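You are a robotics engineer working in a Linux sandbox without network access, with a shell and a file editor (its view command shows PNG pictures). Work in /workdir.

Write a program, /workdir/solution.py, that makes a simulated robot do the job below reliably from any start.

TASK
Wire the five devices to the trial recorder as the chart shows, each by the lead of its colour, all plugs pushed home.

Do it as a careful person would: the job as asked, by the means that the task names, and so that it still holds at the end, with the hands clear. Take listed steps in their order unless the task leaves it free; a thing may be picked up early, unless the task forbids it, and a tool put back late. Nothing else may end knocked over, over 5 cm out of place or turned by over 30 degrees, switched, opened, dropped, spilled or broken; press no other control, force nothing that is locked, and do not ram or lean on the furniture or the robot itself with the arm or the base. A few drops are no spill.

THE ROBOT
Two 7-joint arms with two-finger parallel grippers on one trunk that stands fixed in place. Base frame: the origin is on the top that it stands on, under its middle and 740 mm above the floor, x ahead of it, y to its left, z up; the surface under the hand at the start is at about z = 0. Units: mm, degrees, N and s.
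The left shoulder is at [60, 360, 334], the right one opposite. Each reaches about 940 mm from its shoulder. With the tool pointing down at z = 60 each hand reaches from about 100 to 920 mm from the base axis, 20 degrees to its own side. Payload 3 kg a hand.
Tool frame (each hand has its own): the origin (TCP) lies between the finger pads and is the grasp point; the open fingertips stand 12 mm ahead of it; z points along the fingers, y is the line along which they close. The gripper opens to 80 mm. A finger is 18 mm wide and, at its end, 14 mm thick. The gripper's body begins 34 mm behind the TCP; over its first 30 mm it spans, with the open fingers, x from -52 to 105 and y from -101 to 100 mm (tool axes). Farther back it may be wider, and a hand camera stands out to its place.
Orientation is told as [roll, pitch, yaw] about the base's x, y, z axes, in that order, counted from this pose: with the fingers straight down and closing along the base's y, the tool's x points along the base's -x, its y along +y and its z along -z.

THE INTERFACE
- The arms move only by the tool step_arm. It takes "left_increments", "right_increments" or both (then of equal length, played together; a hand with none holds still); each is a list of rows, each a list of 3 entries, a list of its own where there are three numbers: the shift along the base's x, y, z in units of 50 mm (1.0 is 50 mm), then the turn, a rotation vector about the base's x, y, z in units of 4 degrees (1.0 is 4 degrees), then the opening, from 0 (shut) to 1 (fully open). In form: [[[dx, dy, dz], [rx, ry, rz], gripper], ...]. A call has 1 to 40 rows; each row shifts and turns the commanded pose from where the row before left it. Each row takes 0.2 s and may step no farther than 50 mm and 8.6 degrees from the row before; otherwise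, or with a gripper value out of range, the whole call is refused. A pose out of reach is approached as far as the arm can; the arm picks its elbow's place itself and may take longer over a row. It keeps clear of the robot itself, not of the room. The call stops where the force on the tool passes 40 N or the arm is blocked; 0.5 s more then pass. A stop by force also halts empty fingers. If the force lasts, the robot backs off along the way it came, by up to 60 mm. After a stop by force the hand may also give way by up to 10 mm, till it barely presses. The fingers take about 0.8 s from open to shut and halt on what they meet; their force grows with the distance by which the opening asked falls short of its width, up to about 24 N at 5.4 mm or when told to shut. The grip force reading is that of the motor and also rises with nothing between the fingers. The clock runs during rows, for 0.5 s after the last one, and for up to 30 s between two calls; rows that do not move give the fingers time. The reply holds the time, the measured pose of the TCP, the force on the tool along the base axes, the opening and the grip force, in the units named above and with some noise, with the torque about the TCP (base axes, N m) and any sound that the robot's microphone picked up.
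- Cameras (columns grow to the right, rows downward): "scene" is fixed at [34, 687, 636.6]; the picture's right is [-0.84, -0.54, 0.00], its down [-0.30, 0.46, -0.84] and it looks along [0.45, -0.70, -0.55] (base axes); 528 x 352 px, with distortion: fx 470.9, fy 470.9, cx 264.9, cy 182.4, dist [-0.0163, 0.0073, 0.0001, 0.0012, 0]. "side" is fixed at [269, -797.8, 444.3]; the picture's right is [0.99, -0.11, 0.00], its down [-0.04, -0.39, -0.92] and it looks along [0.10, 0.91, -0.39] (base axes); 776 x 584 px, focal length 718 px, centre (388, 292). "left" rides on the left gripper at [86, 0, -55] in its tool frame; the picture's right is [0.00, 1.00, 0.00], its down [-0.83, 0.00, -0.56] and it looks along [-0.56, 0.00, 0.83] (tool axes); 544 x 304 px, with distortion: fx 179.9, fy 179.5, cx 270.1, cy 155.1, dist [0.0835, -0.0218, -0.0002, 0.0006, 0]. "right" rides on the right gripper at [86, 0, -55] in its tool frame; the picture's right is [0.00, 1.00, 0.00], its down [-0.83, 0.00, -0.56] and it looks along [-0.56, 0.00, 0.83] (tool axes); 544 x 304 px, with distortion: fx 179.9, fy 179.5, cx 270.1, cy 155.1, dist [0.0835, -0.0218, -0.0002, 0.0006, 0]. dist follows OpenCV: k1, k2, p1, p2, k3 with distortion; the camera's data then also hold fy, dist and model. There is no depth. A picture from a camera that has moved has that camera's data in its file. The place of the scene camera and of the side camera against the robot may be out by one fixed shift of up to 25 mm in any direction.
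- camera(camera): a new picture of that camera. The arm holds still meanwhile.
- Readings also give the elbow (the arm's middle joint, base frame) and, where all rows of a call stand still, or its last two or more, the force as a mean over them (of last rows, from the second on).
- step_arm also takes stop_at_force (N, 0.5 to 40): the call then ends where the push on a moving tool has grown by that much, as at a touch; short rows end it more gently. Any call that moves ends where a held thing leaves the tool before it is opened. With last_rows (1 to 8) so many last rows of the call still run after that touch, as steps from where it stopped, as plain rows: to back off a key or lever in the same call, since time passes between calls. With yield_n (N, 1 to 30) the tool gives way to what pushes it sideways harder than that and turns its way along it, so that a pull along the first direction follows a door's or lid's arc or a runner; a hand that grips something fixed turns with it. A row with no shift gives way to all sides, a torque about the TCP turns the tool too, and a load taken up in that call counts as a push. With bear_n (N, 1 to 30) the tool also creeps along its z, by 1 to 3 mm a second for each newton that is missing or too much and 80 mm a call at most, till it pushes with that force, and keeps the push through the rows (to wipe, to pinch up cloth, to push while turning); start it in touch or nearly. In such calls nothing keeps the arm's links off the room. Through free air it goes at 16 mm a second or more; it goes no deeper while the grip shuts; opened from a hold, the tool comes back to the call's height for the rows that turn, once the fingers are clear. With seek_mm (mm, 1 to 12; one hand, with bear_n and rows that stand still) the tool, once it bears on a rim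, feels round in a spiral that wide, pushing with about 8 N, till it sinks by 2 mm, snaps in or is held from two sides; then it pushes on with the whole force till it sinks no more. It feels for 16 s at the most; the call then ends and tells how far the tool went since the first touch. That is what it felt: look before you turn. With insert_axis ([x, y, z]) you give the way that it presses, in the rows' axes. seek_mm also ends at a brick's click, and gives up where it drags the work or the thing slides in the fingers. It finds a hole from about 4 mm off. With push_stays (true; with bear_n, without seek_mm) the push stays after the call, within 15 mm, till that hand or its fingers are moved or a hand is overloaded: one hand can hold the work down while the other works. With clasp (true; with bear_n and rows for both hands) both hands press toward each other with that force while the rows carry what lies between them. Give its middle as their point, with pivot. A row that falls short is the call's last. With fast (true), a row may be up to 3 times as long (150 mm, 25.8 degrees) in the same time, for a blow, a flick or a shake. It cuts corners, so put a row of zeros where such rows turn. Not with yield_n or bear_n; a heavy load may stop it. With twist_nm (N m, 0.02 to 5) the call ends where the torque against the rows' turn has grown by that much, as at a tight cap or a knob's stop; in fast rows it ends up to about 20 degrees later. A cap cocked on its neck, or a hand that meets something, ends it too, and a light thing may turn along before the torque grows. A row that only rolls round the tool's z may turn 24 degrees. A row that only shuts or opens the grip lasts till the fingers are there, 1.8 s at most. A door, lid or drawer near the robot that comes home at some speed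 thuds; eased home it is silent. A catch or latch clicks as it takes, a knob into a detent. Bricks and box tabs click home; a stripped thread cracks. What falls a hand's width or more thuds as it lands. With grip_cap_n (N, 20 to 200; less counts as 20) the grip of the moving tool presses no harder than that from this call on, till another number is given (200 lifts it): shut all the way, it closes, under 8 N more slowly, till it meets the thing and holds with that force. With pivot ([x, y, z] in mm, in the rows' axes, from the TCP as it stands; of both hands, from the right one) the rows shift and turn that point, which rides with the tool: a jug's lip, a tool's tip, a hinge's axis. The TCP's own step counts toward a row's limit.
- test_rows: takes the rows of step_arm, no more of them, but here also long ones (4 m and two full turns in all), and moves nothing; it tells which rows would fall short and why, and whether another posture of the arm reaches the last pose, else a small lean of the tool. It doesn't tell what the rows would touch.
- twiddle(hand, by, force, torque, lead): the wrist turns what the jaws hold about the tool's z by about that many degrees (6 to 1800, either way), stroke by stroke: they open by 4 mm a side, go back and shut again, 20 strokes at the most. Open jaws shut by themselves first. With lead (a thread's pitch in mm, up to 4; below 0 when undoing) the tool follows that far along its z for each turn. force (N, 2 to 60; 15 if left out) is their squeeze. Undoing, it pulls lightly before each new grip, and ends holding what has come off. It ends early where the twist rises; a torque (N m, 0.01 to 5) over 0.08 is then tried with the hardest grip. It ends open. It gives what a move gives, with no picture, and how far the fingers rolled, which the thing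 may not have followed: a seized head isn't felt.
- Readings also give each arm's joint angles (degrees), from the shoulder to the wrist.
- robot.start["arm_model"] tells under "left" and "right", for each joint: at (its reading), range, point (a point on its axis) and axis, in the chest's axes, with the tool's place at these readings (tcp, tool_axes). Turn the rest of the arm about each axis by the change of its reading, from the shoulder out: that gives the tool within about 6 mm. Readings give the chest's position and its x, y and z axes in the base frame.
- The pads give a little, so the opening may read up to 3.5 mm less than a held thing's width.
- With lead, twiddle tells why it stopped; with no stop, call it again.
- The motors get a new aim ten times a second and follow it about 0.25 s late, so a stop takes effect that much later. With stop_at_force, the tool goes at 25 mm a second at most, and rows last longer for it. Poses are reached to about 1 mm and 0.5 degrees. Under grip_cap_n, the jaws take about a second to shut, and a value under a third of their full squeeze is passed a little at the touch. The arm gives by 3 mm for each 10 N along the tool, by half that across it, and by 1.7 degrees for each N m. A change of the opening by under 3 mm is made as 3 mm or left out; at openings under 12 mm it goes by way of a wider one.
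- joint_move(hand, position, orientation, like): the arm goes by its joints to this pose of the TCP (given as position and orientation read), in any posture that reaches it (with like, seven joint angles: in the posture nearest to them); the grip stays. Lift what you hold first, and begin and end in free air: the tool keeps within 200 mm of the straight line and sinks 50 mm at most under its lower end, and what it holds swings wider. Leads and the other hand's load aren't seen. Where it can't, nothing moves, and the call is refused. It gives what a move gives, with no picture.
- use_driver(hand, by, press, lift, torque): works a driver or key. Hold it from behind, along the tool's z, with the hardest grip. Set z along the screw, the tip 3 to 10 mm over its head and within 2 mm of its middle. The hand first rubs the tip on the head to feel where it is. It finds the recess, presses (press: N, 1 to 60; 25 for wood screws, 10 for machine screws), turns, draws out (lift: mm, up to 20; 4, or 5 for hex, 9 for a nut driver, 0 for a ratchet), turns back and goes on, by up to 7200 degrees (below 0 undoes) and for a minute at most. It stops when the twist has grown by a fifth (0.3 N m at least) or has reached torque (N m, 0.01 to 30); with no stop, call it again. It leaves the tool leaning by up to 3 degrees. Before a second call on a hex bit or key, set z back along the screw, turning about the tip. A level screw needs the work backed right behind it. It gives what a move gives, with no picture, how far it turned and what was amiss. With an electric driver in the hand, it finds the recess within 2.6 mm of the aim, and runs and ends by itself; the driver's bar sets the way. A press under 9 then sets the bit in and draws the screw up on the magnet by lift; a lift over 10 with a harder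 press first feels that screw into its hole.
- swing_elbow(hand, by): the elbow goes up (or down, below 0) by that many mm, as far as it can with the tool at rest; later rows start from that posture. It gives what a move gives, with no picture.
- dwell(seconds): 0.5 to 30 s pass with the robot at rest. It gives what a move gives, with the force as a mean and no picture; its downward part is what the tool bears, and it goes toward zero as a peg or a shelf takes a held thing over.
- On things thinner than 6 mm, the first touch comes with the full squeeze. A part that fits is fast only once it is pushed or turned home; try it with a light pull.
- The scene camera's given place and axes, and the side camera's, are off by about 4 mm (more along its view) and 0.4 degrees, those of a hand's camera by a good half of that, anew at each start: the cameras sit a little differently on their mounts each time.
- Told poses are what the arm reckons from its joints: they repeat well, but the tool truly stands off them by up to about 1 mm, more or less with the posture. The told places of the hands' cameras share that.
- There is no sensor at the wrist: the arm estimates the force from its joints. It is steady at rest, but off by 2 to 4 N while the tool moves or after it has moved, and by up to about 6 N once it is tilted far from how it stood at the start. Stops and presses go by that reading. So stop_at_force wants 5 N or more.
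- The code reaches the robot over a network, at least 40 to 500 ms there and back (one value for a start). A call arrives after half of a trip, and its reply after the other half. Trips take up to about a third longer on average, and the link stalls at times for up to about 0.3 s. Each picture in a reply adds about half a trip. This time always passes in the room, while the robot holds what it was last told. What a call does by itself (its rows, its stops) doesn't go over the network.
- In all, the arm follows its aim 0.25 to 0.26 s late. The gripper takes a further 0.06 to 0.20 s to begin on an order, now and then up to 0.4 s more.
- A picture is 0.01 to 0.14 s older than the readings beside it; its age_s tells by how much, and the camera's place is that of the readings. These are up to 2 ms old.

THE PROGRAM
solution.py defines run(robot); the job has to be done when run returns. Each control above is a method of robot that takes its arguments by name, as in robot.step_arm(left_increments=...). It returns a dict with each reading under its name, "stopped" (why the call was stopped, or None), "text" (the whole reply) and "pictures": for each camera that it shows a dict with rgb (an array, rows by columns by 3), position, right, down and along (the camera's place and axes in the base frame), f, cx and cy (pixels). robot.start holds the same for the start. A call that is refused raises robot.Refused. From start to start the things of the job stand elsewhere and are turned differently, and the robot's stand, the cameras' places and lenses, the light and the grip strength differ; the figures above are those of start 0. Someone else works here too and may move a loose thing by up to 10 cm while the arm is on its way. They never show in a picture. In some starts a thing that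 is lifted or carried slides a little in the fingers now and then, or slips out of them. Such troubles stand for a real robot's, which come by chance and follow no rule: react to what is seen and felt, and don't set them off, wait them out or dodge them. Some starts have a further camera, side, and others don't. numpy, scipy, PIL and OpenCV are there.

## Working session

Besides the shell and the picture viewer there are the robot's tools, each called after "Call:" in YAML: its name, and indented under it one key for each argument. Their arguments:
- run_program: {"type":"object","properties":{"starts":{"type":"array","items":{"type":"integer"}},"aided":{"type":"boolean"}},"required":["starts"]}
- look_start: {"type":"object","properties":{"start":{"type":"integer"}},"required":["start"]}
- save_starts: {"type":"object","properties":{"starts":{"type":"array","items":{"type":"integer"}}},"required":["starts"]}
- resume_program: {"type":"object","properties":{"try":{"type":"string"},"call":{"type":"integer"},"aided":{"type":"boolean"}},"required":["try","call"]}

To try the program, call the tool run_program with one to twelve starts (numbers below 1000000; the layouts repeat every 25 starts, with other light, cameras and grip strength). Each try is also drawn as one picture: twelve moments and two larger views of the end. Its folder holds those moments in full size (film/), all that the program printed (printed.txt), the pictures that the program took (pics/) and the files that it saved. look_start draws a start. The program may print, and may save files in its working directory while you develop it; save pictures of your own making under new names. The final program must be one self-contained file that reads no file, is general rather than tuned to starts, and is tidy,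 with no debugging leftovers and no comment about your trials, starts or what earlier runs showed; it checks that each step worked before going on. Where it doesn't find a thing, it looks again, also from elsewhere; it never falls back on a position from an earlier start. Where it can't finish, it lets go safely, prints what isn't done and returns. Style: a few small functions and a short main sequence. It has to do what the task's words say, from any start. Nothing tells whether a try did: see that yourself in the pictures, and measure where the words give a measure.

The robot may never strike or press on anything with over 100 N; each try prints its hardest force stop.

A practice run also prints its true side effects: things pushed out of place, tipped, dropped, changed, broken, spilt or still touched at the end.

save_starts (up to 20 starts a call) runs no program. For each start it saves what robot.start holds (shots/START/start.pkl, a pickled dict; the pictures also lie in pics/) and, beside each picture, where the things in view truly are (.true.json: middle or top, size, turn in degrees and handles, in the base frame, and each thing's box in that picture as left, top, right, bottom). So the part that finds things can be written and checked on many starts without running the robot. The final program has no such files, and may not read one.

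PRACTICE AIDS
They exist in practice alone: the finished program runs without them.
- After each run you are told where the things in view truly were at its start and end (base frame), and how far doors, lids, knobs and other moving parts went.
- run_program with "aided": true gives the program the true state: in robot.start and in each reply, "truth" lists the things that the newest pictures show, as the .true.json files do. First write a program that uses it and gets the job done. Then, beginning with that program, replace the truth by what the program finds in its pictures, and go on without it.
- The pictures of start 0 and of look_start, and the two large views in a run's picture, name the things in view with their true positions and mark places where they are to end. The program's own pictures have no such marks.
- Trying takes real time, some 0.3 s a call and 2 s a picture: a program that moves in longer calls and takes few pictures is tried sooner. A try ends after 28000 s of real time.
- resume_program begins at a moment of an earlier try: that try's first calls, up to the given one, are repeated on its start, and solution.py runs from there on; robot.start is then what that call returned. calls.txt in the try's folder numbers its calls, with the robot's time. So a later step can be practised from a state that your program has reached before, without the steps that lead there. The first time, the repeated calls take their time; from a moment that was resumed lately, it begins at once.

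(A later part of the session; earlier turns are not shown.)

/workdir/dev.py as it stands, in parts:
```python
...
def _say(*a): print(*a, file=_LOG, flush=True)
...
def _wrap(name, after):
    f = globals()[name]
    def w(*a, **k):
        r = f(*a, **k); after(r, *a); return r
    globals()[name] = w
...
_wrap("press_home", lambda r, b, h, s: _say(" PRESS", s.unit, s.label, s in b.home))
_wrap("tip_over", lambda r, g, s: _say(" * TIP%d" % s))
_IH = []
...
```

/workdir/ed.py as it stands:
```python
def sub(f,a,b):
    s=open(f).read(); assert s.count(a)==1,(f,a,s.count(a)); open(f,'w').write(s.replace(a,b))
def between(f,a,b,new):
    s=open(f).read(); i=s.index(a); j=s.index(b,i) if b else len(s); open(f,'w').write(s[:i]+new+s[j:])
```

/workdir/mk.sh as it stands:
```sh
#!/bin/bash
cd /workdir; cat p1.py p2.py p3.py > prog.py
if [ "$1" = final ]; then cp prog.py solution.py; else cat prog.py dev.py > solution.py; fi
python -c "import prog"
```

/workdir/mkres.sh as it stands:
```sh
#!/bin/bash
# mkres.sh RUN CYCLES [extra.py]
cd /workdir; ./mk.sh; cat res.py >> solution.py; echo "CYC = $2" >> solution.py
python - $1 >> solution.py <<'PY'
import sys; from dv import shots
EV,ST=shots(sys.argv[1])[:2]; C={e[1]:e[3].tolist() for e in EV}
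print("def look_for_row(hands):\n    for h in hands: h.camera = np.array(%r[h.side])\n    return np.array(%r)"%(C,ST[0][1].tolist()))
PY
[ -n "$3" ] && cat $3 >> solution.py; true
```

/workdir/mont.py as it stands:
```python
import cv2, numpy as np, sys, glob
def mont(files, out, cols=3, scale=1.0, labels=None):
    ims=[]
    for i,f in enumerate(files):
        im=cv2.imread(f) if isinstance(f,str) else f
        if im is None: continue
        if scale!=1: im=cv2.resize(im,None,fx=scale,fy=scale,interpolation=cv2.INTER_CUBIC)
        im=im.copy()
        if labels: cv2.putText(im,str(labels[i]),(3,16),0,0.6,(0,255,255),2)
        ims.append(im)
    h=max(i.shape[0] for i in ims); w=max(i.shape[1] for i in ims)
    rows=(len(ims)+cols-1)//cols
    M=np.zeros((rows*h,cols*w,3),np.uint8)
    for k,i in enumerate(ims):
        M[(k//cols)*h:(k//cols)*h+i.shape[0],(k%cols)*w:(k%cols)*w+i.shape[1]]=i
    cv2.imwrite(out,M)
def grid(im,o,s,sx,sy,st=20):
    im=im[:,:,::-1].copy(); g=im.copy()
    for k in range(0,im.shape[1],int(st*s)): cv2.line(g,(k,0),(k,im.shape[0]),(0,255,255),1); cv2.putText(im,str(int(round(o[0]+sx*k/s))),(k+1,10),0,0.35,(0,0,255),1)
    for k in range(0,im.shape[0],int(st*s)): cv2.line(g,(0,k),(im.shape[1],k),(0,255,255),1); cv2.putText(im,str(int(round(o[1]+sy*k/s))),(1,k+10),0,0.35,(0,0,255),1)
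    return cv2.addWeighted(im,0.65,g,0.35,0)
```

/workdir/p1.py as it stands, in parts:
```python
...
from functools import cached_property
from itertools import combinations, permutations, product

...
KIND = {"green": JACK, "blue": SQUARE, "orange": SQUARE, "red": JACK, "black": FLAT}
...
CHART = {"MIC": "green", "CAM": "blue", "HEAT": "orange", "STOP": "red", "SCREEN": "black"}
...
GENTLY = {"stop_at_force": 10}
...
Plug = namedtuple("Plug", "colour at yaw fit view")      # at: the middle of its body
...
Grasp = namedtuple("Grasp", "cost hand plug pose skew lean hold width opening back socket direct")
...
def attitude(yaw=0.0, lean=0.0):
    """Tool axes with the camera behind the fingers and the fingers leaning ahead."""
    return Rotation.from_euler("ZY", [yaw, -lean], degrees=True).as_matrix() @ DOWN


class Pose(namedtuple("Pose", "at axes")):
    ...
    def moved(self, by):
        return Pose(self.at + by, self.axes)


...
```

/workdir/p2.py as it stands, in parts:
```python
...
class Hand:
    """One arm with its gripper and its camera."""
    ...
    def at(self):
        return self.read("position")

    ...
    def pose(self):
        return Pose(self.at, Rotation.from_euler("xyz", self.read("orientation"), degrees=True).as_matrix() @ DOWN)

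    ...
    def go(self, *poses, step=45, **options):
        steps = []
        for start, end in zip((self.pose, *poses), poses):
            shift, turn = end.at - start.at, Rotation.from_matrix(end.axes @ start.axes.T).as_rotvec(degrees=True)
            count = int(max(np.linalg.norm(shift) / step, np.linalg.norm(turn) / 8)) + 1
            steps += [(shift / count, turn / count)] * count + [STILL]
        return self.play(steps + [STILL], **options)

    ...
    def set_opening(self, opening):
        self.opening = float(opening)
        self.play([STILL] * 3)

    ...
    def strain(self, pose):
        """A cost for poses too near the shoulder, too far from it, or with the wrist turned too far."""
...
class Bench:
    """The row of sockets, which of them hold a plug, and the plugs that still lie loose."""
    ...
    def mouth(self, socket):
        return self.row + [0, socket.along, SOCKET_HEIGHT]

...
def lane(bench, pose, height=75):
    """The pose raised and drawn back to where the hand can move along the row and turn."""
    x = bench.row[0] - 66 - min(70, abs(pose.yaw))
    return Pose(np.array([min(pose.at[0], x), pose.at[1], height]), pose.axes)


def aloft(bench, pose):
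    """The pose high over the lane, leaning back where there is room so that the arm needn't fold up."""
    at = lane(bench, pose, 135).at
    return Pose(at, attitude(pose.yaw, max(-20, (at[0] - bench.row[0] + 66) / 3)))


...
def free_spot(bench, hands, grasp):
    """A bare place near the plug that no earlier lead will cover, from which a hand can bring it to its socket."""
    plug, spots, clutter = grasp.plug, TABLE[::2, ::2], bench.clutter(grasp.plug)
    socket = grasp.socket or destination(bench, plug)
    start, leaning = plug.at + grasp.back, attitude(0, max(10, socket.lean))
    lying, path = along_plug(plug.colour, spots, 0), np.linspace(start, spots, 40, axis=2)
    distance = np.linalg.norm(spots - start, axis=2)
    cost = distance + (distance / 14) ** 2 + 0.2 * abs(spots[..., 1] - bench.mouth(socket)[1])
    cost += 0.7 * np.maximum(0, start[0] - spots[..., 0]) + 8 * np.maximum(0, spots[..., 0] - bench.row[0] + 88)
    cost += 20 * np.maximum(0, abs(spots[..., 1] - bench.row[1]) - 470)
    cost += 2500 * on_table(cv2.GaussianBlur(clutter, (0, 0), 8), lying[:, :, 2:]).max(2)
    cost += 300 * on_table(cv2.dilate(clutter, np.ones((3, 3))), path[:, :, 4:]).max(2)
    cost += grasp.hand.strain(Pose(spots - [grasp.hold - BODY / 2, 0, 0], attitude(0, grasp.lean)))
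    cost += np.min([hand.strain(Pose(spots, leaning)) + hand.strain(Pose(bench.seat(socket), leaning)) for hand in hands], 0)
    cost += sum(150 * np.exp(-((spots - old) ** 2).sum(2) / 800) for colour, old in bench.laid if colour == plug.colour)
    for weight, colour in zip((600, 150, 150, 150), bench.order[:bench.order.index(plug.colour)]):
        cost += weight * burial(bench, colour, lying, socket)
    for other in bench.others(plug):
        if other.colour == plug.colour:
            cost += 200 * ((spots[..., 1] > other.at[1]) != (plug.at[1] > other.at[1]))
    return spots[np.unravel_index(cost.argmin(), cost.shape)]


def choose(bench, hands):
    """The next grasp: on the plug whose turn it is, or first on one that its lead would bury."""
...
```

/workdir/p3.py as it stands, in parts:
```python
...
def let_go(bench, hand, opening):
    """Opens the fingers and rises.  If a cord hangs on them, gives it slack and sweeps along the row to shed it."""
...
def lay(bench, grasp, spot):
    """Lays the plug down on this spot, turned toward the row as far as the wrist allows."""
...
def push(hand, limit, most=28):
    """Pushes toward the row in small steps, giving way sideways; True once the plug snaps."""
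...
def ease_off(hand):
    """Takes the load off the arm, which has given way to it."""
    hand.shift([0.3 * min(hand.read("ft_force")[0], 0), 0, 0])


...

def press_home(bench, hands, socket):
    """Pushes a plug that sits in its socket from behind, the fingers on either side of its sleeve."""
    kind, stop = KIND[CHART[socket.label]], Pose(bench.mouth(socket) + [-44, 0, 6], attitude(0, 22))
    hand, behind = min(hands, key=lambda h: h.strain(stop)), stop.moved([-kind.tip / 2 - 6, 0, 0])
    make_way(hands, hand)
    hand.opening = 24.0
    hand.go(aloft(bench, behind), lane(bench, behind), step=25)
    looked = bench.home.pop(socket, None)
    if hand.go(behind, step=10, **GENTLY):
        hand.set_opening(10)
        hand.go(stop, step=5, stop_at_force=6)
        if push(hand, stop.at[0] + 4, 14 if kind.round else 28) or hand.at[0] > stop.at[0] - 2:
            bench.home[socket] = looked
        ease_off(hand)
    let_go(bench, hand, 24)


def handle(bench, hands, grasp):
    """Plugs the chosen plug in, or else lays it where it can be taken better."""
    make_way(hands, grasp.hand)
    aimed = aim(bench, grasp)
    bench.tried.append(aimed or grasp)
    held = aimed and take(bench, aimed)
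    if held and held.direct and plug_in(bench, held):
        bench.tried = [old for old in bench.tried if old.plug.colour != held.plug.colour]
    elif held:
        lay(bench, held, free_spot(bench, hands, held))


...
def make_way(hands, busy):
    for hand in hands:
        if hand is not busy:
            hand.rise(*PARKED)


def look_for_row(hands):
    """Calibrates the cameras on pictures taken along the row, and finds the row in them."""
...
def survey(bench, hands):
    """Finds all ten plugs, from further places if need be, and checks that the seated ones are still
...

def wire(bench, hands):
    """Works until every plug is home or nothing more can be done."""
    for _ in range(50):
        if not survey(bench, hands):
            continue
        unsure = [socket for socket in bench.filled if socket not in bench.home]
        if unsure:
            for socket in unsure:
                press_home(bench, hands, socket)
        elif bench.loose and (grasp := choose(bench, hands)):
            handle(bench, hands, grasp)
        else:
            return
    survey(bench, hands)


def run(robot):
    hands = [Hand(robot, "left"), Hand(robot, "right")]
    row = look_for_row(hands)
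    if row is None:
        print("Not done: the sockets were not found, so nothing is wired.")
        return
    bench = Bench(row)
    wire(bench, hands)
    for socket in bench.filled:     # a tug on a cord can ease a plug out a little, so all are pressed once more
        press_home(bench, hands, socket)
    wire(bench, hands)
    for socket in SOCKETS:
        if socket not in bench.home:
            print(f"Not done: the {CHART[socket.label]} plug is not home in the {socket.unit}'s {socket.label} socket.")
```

```bash
cd /workdir; python - <<'E'
from ed import *
between('p3.py','def press_home(','def handle(','''def pull_out(bench, hands, hand, socket):
    """With the fingers at the back of a plug that sticks askew: draws it out and lays it down."""
    colour, (x, y, z), mouth = CHART[socket.label], hand.at, bench.mouth(socket)
    kind = KIND[colour]
    hand.set_opening(kind.width + 16)
    hand.go(Pose(np.array([min(x + 20, mouth[0] - 30), (y + mouth[1]) / 2, z]), hand.pose.axes), step=6, **GENTLY)
    hand.set_opening(0)
    hand.go(hand.pose.moved([-kind.tip - 5, 0, 0]), step=10)
    hand.go(lane(bench, hand.pose), step=20, **GENTLY)
    plug = Plug(colour, np.r_[hand.at[:2], kind.height / 2], 0, 1, bench.views[0])
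    held = Grasp(0, hand, plug, hand.pose, 0, 22, 26, kind.width, 0, np.zeros(3), socket, False)
    lay(bench, held, free_spot(bench, hands, held))


def press_home(bench, hands, socket):
    """Pushes a plug that sits in its socket from behind, the fingers on either side of its sleeve.
    One that won't go home is taken out, to be put in anew."""
    kind, stop = KIND[CHART[socket.label]], Pose(bench.mouth(socket) + [-44, 0, 6], attitude(0, 22))
    hand, behind = min(hands, key=lambda h: h.strain(stop)), stop.moved([-kind.tip / 2 - 6, 0, 0])
    make_way(hands, hand)
    hand.opening = 24.0
    hand.go(aloft(bench, behind), lane(bench, behind), step=25)
    looked = bench.home.pop(socket, None)
    for _ in range(2):
        if not hand.go(behind, step=10, **GENTLY):
            break
        hand.set_opening(10)
        hand.go(stop, step=5, stop_at_force=6)
        home = push(hand, stop.at[0] + 4, 14 if kind.round else 28) or hand.at[0] > stop.at[0] - 2
        ease_off(hand)
        if home:
            bench.home[socket] = looked
            break
    else:
        return pull_out(bench, hands, hand, socket)
    let_go(bench, hand, 24)


''')
between('p3.py','def wire(','def run(','''def wire(bench, hands):
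    """Works until every plug is home or nothing more can be done."""
    presses = 0
    for _ in range(50):
        if not survey(bench, hands):
            continue
        unsure = [socket for socket in bench.filled if socket not in bench.home]
        if unsure and presses < 3:
            presses += 1
            for socket in unsure:
                press_home(bench, hands, socket)
        elif bench.loose and (grasp := choose(bench, hands)):
            presses = 0
            handle(bench, hands, grasp)
        else:
            return
    survey(bench, hands)


''')
sub('p2.py','zip((600, 150, 150, 150), bench.order[:bench.order.index(plug.colour)]):','zip((600, 150, 150, 150), takewhile(plug.colour.__ne__, bench.order)):')
sub('p2.py','takewhile(plug.colour.__ne__, bench.order)','takewhile(lambda c: c != plug.colour, bench.order)')
sub('p1.py','permutations, product','permutations, product, takewhile')
sub('dev.py','_wrap("tip_over"','_wrap("pull_out", lambda r, *a: _say(" * PULLOUT"))\n_wrap("tip_over"')
E
cat > x.py <<'E'
def run(robot):
    hands = [Hand(robot, "left"), Hand(robot, "right")]
    bench = Bench(look_for_row(hands))
    wire(bench, hands)
    _pk.dump((_EV, _ST, _IH), open("dev.pkl", "wb"))
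E
./mkres.sh 030_start80 4 x.py; tail -20 solution.py
```

```text
# ---- resume hooks
_cs = Bench.check_sockets
def _c(self, views):
    _cs(self, views)
    if not _ST: self.home = {s: None for s in self.filled}; _cs(self, views)
Bench.check_sockets = _c
_ch = choose
def choose(b, h):
    return _ch(b, h) if len(_ST) <= CYC else None
CYC = 4
def look_for_row(hands):
    for h in hands: h.camera = np.array({'left': [86.0473324006818, 1.91847902262717, -54.29895216680477], 'right': [86.08493127005201, -0.2808390070134377, -56.86453032299881]}[h.side])
    return np.array([509.8870446773974, -0.009850336566401552, 1.4210854715202004e-14])
def run(robot):
    hands = [Hand(robot, "left"), Hand(robot, "right")]
    bench = Bench(look_for_row(hands))
    wire(bench, hands)
    _pk.dump((_EV, _ST, _IH), open("dev.pkl", "wb"))
```

Call:
resume_program:
  try: "030_start80"
  call: 203

```text
start 80: the program ran to its end; ended at 734 s after 116 calls; force stops 0; side effects: none; picture: runs/038_start80/film.png
truly, at the start (base frame, mm): green lead middle [330.0, 196.0, 3.0]; green plug middle [464.0, 194.0, 8.0], turned -102.0 degrees; green plug middle [454.0, 147.0, 8.0], turned -102.0 degrees; blue lead middle [293.0, 350.0, 3.0]; blue plug middle [415.0, 322.0, 7.0], turned -114.0 degrees; blue plug middle [396.0, 278.0, 7.0], turned -114.0 degrees; orange lead middle [293.0, 65.0, 3.0]; orange plug middle [409.0, 16.0, 7.0], turned -124.0 degrees; orange plug middle [382.0, -24.0, 7.0], turned -124.0 degrees; red lead middle [329.0, -217.0, 3.0]; red plug middle [448.0, -277.0, 8.0], turned -126.0 degrees; red plug middle [421.0, -317.0, 8.0], turned -128.0 degrees; black lead middle [322.0, -136.0, 3.0]; black plug middle [443.0, -154.0,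 6.0], turned -105.0 degrees; black plug middle [429.0, -200.0, 6.0], turned -110.0 degrees; wiring chart middle [733.0, 24.0, 173.0], turned -88.0 degrees
truly, at the end (base frame, mm): green lead middle [330.0, 195.0, 3.0]; green plug middle [464.0, 194.0, 8.0], turned -102.0 degrees; green plug middle [454.0, 147.0, 8.0], turned -102.0 degrees; blue lead middle [364.0, 133.0, 27.0]; blue plug middle [495.0, 270.0, 35.0], turned -90.0 degrees; blue plug middle [388.0, -58.0, 8.0], turned -137.0 degrees; orange lead middle [285.0, 71.0, 3.0]; orange plug middle [424.0, 108.0, 7.0], turned -89.0 degrees; orange plug middle [380.0, -23.0, 7.0], turned -109.0 degrees; red lead middle [317.0, -284.0, 3.0]; red plug middle [459.0, -238.0, 8.0], turned -90.0 degrees; red plug middle [432.0, -365.0, 8.0], turned -102.0 degrees; black lead middle [396.0, -184.0, 17.0]; black plug middle [493.0, -48.0, 35.0], turned -90.0 degrees; black plug middle [493.0, -310.0, 35.0], turned -90.0 degrees; wiring chart middle [733.0, 24.0, 173.0], turned -88.0 degrees
```

```bash
cd /workdir; cut -c1-170 runs/038_start80/dev.txt; cat top.py | head -30; cat dv.py | head -30
```

```text
   .t509 (409.9,-189.8,279.8) F (-0.6,-0.6,1.3) w 80.2  
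   .t510 (409.9,189.9,280.0) F (2.2,1.1,0.3) w 80.2  
SURVEY pic0 t510 home 3 filled 4 gre(453,196,-12) gre(443,149,-12) ora(362,85,2) ora(376,-23,-20) red(449,-239,-0) red(421,-364,-13)
  out dCAM:-0.5 dCAM:-0.5 dSCR:-1.5 dSCR:-1.5 rCAM:5.0 rCAM:5.0 rSCR:-1.5 rSCR:-1.5
   .t524 (458.4,-0.2,40.1) F (-0.2,1.7,1.8) w 9.5  stopped in row 3 (right hand): the force on the tool changed by as muc
   .t525 (459.2,0.8,41.0) F (-5.0,3.3,1.0) w 9.5  
   .t526 (459.8,2.4,40.2) F (-9.1,3.8,1.2) w 9.9  
   .t527 (460.2,3.9,40.7) F (-14.3,5.4,-0.4) w 9.9  
   .t528 (460.7,5.5,40.3) F (-19.1,6.3,-0.2) w 9.9  
   .t530 (461.7,8.4,40.8) F (-23.4,5.5,0.4) w 9.9  
   .t531 (462.5,9.3,39.6) F (-25.9,5.7,-0.5) w 9.9  
   .t532 (463.3,10.7,39.8) F (-31.3,5.6,-0.3) w 9.9  
   .t533 (461.7,8.1,40.3) F (-13.8,4.1,0.3) w 9.9  
   .t537 (458.1,-0.4,41.4) F (-2.3,0.1,0.0) w 9.5  stopped in row 3 (right hand): the force on the tool changed by as muc
   .t538 (458.6,0.1,41.3) F (-5.5,0.1,-0.2) w 9.5  
   .t539 (458.8,0.1,41.0) F (-11.2,0.9,-0.9) w 9.5  
   .t540 (459.2,1.3,40.9) F (-16.2,0.6,-0.1) w 9.5  
   .t542 (459.9,2.4,40.6) F (-21.7,1.8,-0.5) w 9.9  
   .t543 (460.3,3.0,40.1) F (-26.2,2.3,0.2) w 9.9  
   .t544 (460.9,4.3,39.5) F (-30.7,2.6,0.3) w 9.9  
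   .t545 (459.8,1.5,41.3) F (-12.2,2.0,0.6) w 9.5  
   grip (484.9,0.9,40.5) w 16.3 F (-1.3,0.2,1.5)
   .t553 (467.2,0.0,40.4) F (0.1,0.5,1.6) w 16.3 pop 
 LAY (414.0,-68.0,0.0)
 * PULLOUT
 PRESS recorder CAM False
SURVEY pic2 t575 home 0 filled 3 gre(453,196,-11) gre(443,149,-11) blu(396,-65,-36) ora(362,86,2) ora(377,-22,-20) red(448,-239,-1) red(421,-364,-13)
  out dCAM:-0.5 dSCR:-1.5 rSCR:-3.0
   .t589 (464.6,270.1,40.9) F (0.0,-0.3,-0.2) w 10.3  stopped in row 4 (left hand): the force on the tool changed by as much
   .t591 (464.9,270.5,40.5) F (-6.8,-0.3,-0.7) w 10.3  
   .t592 (465.7,270.2,40.2) F (-12.1,0.3,-0.3) w 9.9  
   .t593 (465.9,270.3,40.6) F (-21.3,0.0,0.5) w 10.3  
   .t594 (466.1,270.4,40.4) F (-29.4,-0.8,1.8) w 10.3  
   .t595 (465.4,270.5,40.4) F (-2.0,-0.4,0.5) w 10.3  
 PRESS device CAM True
   unfold 300.2 [-92. -34.  59. 139.  16.  77. -48.] [-16. -17. -11. 139. -12.  76. -21.] [380. 560. 300.]
   .t623 (465.5,-47.7,40.0) F (-8.9,-0.1,-1.6) w 10.6  
   .t624 (465.4,-47.2,39.4) F (-15.2,-2.3,-0.5) w 10.6  
   .t625 (465.5,-47.3,39.2) F (-22.2,-2.0,-0.2) w 10.6  
   .t626 (465.8,-47.5,38.5) F (-28.2,-2.6,0.6) w 10.6  
   .t628 (465.6,-47.7,39.8) F (-7.1,1.4,-0.7) w 10.6  
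 PRESS recorder SCREEN True
   .t636 (379.5,560.2,299.4) F (0.8,0.4,1.4) w 24.3  
   .t646 (465.0,-310.2,40.8) F (-3.1,0.1,-0.4) w 10.6  stopped in row 5 (right hand): the force on the tool changed by as muc
   .t648 (465.3,-310.5,40.1) F (-7.2,-0.5,-1.1) w 10.6  
   .t649 (465.4,-310.5,39.4) F (-12.6,-0.3,-0.3) w 10.6  
   .t650 (465.6,-310.7,39.2) F (-20.1,0.8,1.2) w 10.6  
   .t651 (465.8,-310.6,38.9) F (-26.3,0.2,2.2) w 10.6  
   .t652 (465.9,-310.7,39.0) F (-31.9,-0.1,1.6) w 10.6  
   .t654 (465.4,-310.5,40.5) F (-7.6,-0.5,-0.9) w 10.6  
 PRESS device SCREEN True
SURVEY pic4 t666 home 3 filled 3 gre(443,149,-12) gre(453,196,-12) blu(387,-58,-44) ora(361,86,3) ora(376,-23,-21) red(449,-239,-1) red(422,-364,-13)
  out dCAM:0.0 dSCR:-1.5 rSCR:-2.5
 plan left orange (361.2,86.1) yaw3 fit0.89 skew0 lean10 hold16 op30 c0 cost495 -> ~aside
 aim pic6 left orange (363.3,86.5) yaw4 fit0.96 skew0 lean10 hold16 op30 c0 cost495 -> ~aside
   grip (362.3,86.5,15.4) w 16.3 F (0.4,0.9,0.4)
 take False 16.3
 LAY (422.0,108.0,0.0)
SURVEY pic7 t699 home 2 filled 3 gre(453,196,-12) gre(443,149,-11) blu(386,-55,-49) ora(420,108,0) ora(377,-23,-22) red(448,-239,-1) red(421,-364,-13)
  out dCAM:0.0 dSCR:-1.0 rSCR:-0.5
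   .t716 (465.5,-48.2,40.6) F (-9.7,-1.5,1.3) w 9.9  
   .t717 (465.6,-48.2,40.8) F (-13.5,-1.7,1.0) w 9.9  
   .t718 (465.8,-48.3,40.8) F (-20.6,-1.7,1.6) w 9.9  
   .t720 (465.9,-48.3,40.6) F (-26.6,-3.0,2.5) w 9.9  
   .t721 (466.0,-48.3,40.9) F (-33.8,-2.8,2.4) w 9.9  
   .t722 (465.4,-48.3,41.5) F (-10.0,0.8,-0.8) w 9.9  
 PRESS recorder SCREEN True
SURVEY pic9 t734 home 3 filled 3 gre(443,149,-12) gre(453,196,-12) blu(386,-55,-50) ora(420,108,-0) ora(377,-23,-22) red(449,-239,-0) red(421,-364,-13)
  out dCAM:-1.0 dSCR:-1.0 rSCR:-3.0
# orthographic top views of surveys: python top.py 013_start3:last 013_start9:40 ...
from prog import *
import sys
from dv import shots
def view(e):
    pic,at,axes=e[2]; return View(pic,at+axes@e[3],CAMERA_AXES@axes.T)
def top(EV,k,row,S=1.0,x0=160,half=430):
    G=sheet(np.arange(row[0]+10,x0,-1/S),np.arange(row[1]+half+20,row[1]-half+20,-1/S),8)
    V=[view(e) for e in EV[k:k+2]]; V.sort(key=lambda v:-v.at[1])
    a,b=[v.sample(v.rgb,G) for v in V]; m=(G[...,1]>(V[0].at[1]+V[1].at[1])/2)[...,None]
    a=a*(170/np.median(a.reshape(-1,3),0)); b=b*(170/np.median(b.reshape(-1,3),0))
    return np.ascontiguousarray(np.where(m,a,b).clip(0,255).astype(np.uint8)[...,::-1])
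if __name__=='__main__':
    ims=[]; args=sys.argv[1:]; cols=2; S=.9
    if args[0].isdigit(): cols=int(args.pop(0)); S={1:1.4,2:.9,3:.62,4:.5}[cols]
    for a in args:
        run,ks=a.split(':'); EV,ST=shots(run)[:2]
        sel=[s for s in ST] if ks=='all' else [ST[-1] if k=='last' else [s for s in ST if s[0]<=int(k)][-1] for k in ks.split(',')]
        for st in sel:
            im=top(EV,st[0],st[1],S,st[1][0]-340); cv2.putText(im,'%s:%d'%(run.split('start')[-1],st[0]),(4,im.shape[0]-6),0,.55,(0,0,255),2); ims.append(im)
    h=min(i.shape[0] for i in ims); w=min(i.shape[1] for i in ims); ims=[cv2.copyMakeBorder(i[:h,:w],1,1,1,1,0) for i in ims]
    while len(ims)%cols: ims.append(0*ims[0])
    cv2.imwrite('v/a.png',np.vstack([np.hstack(ims[i:i+cols]) for i in range(0,len(ims),cols)]))
import sys,pickle,glob,cv2,numpy as np
from mont import mont
def run_dir(k): return sorted(glob.glob('runs/'+k+'*' if '_' not in k else 'runs/'+k))[-1]
def shots(k): return pickle.load(open(run_dir(k)+'/dev.pkl','rb'))
if __name__=='__main__':
    EV,ST=shots(sys.argv[1])[:2]; sel=eval(sys.argv[2]); sc=float(sys.argv[3]) if len(sys.argv)>3 else 1.5; cols=int(sys.argv[4]) if len(sys.argv)>4 else 3
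    mont([EV[i][2][0]['rgb'][:235,92:452][::-1,::-1,::-1] for i in sel],'v/a.png',cols,sc,list(sel))
```

```bash
cd /workdir; python - <<'E'
from ed import *
sub('p3.py','''    hand.go(hand.pose.moved([-kind.tip - 5, 0, 0]), step=10)
''','''    hand.go(hand.pose.moved([-kind.tip - 5, 0, 0]), step=10)
    hand.heard = ""     # this plug's pop is no sign that another has come loose
''')
E
./mk.sh
```

```text
(no output)
```

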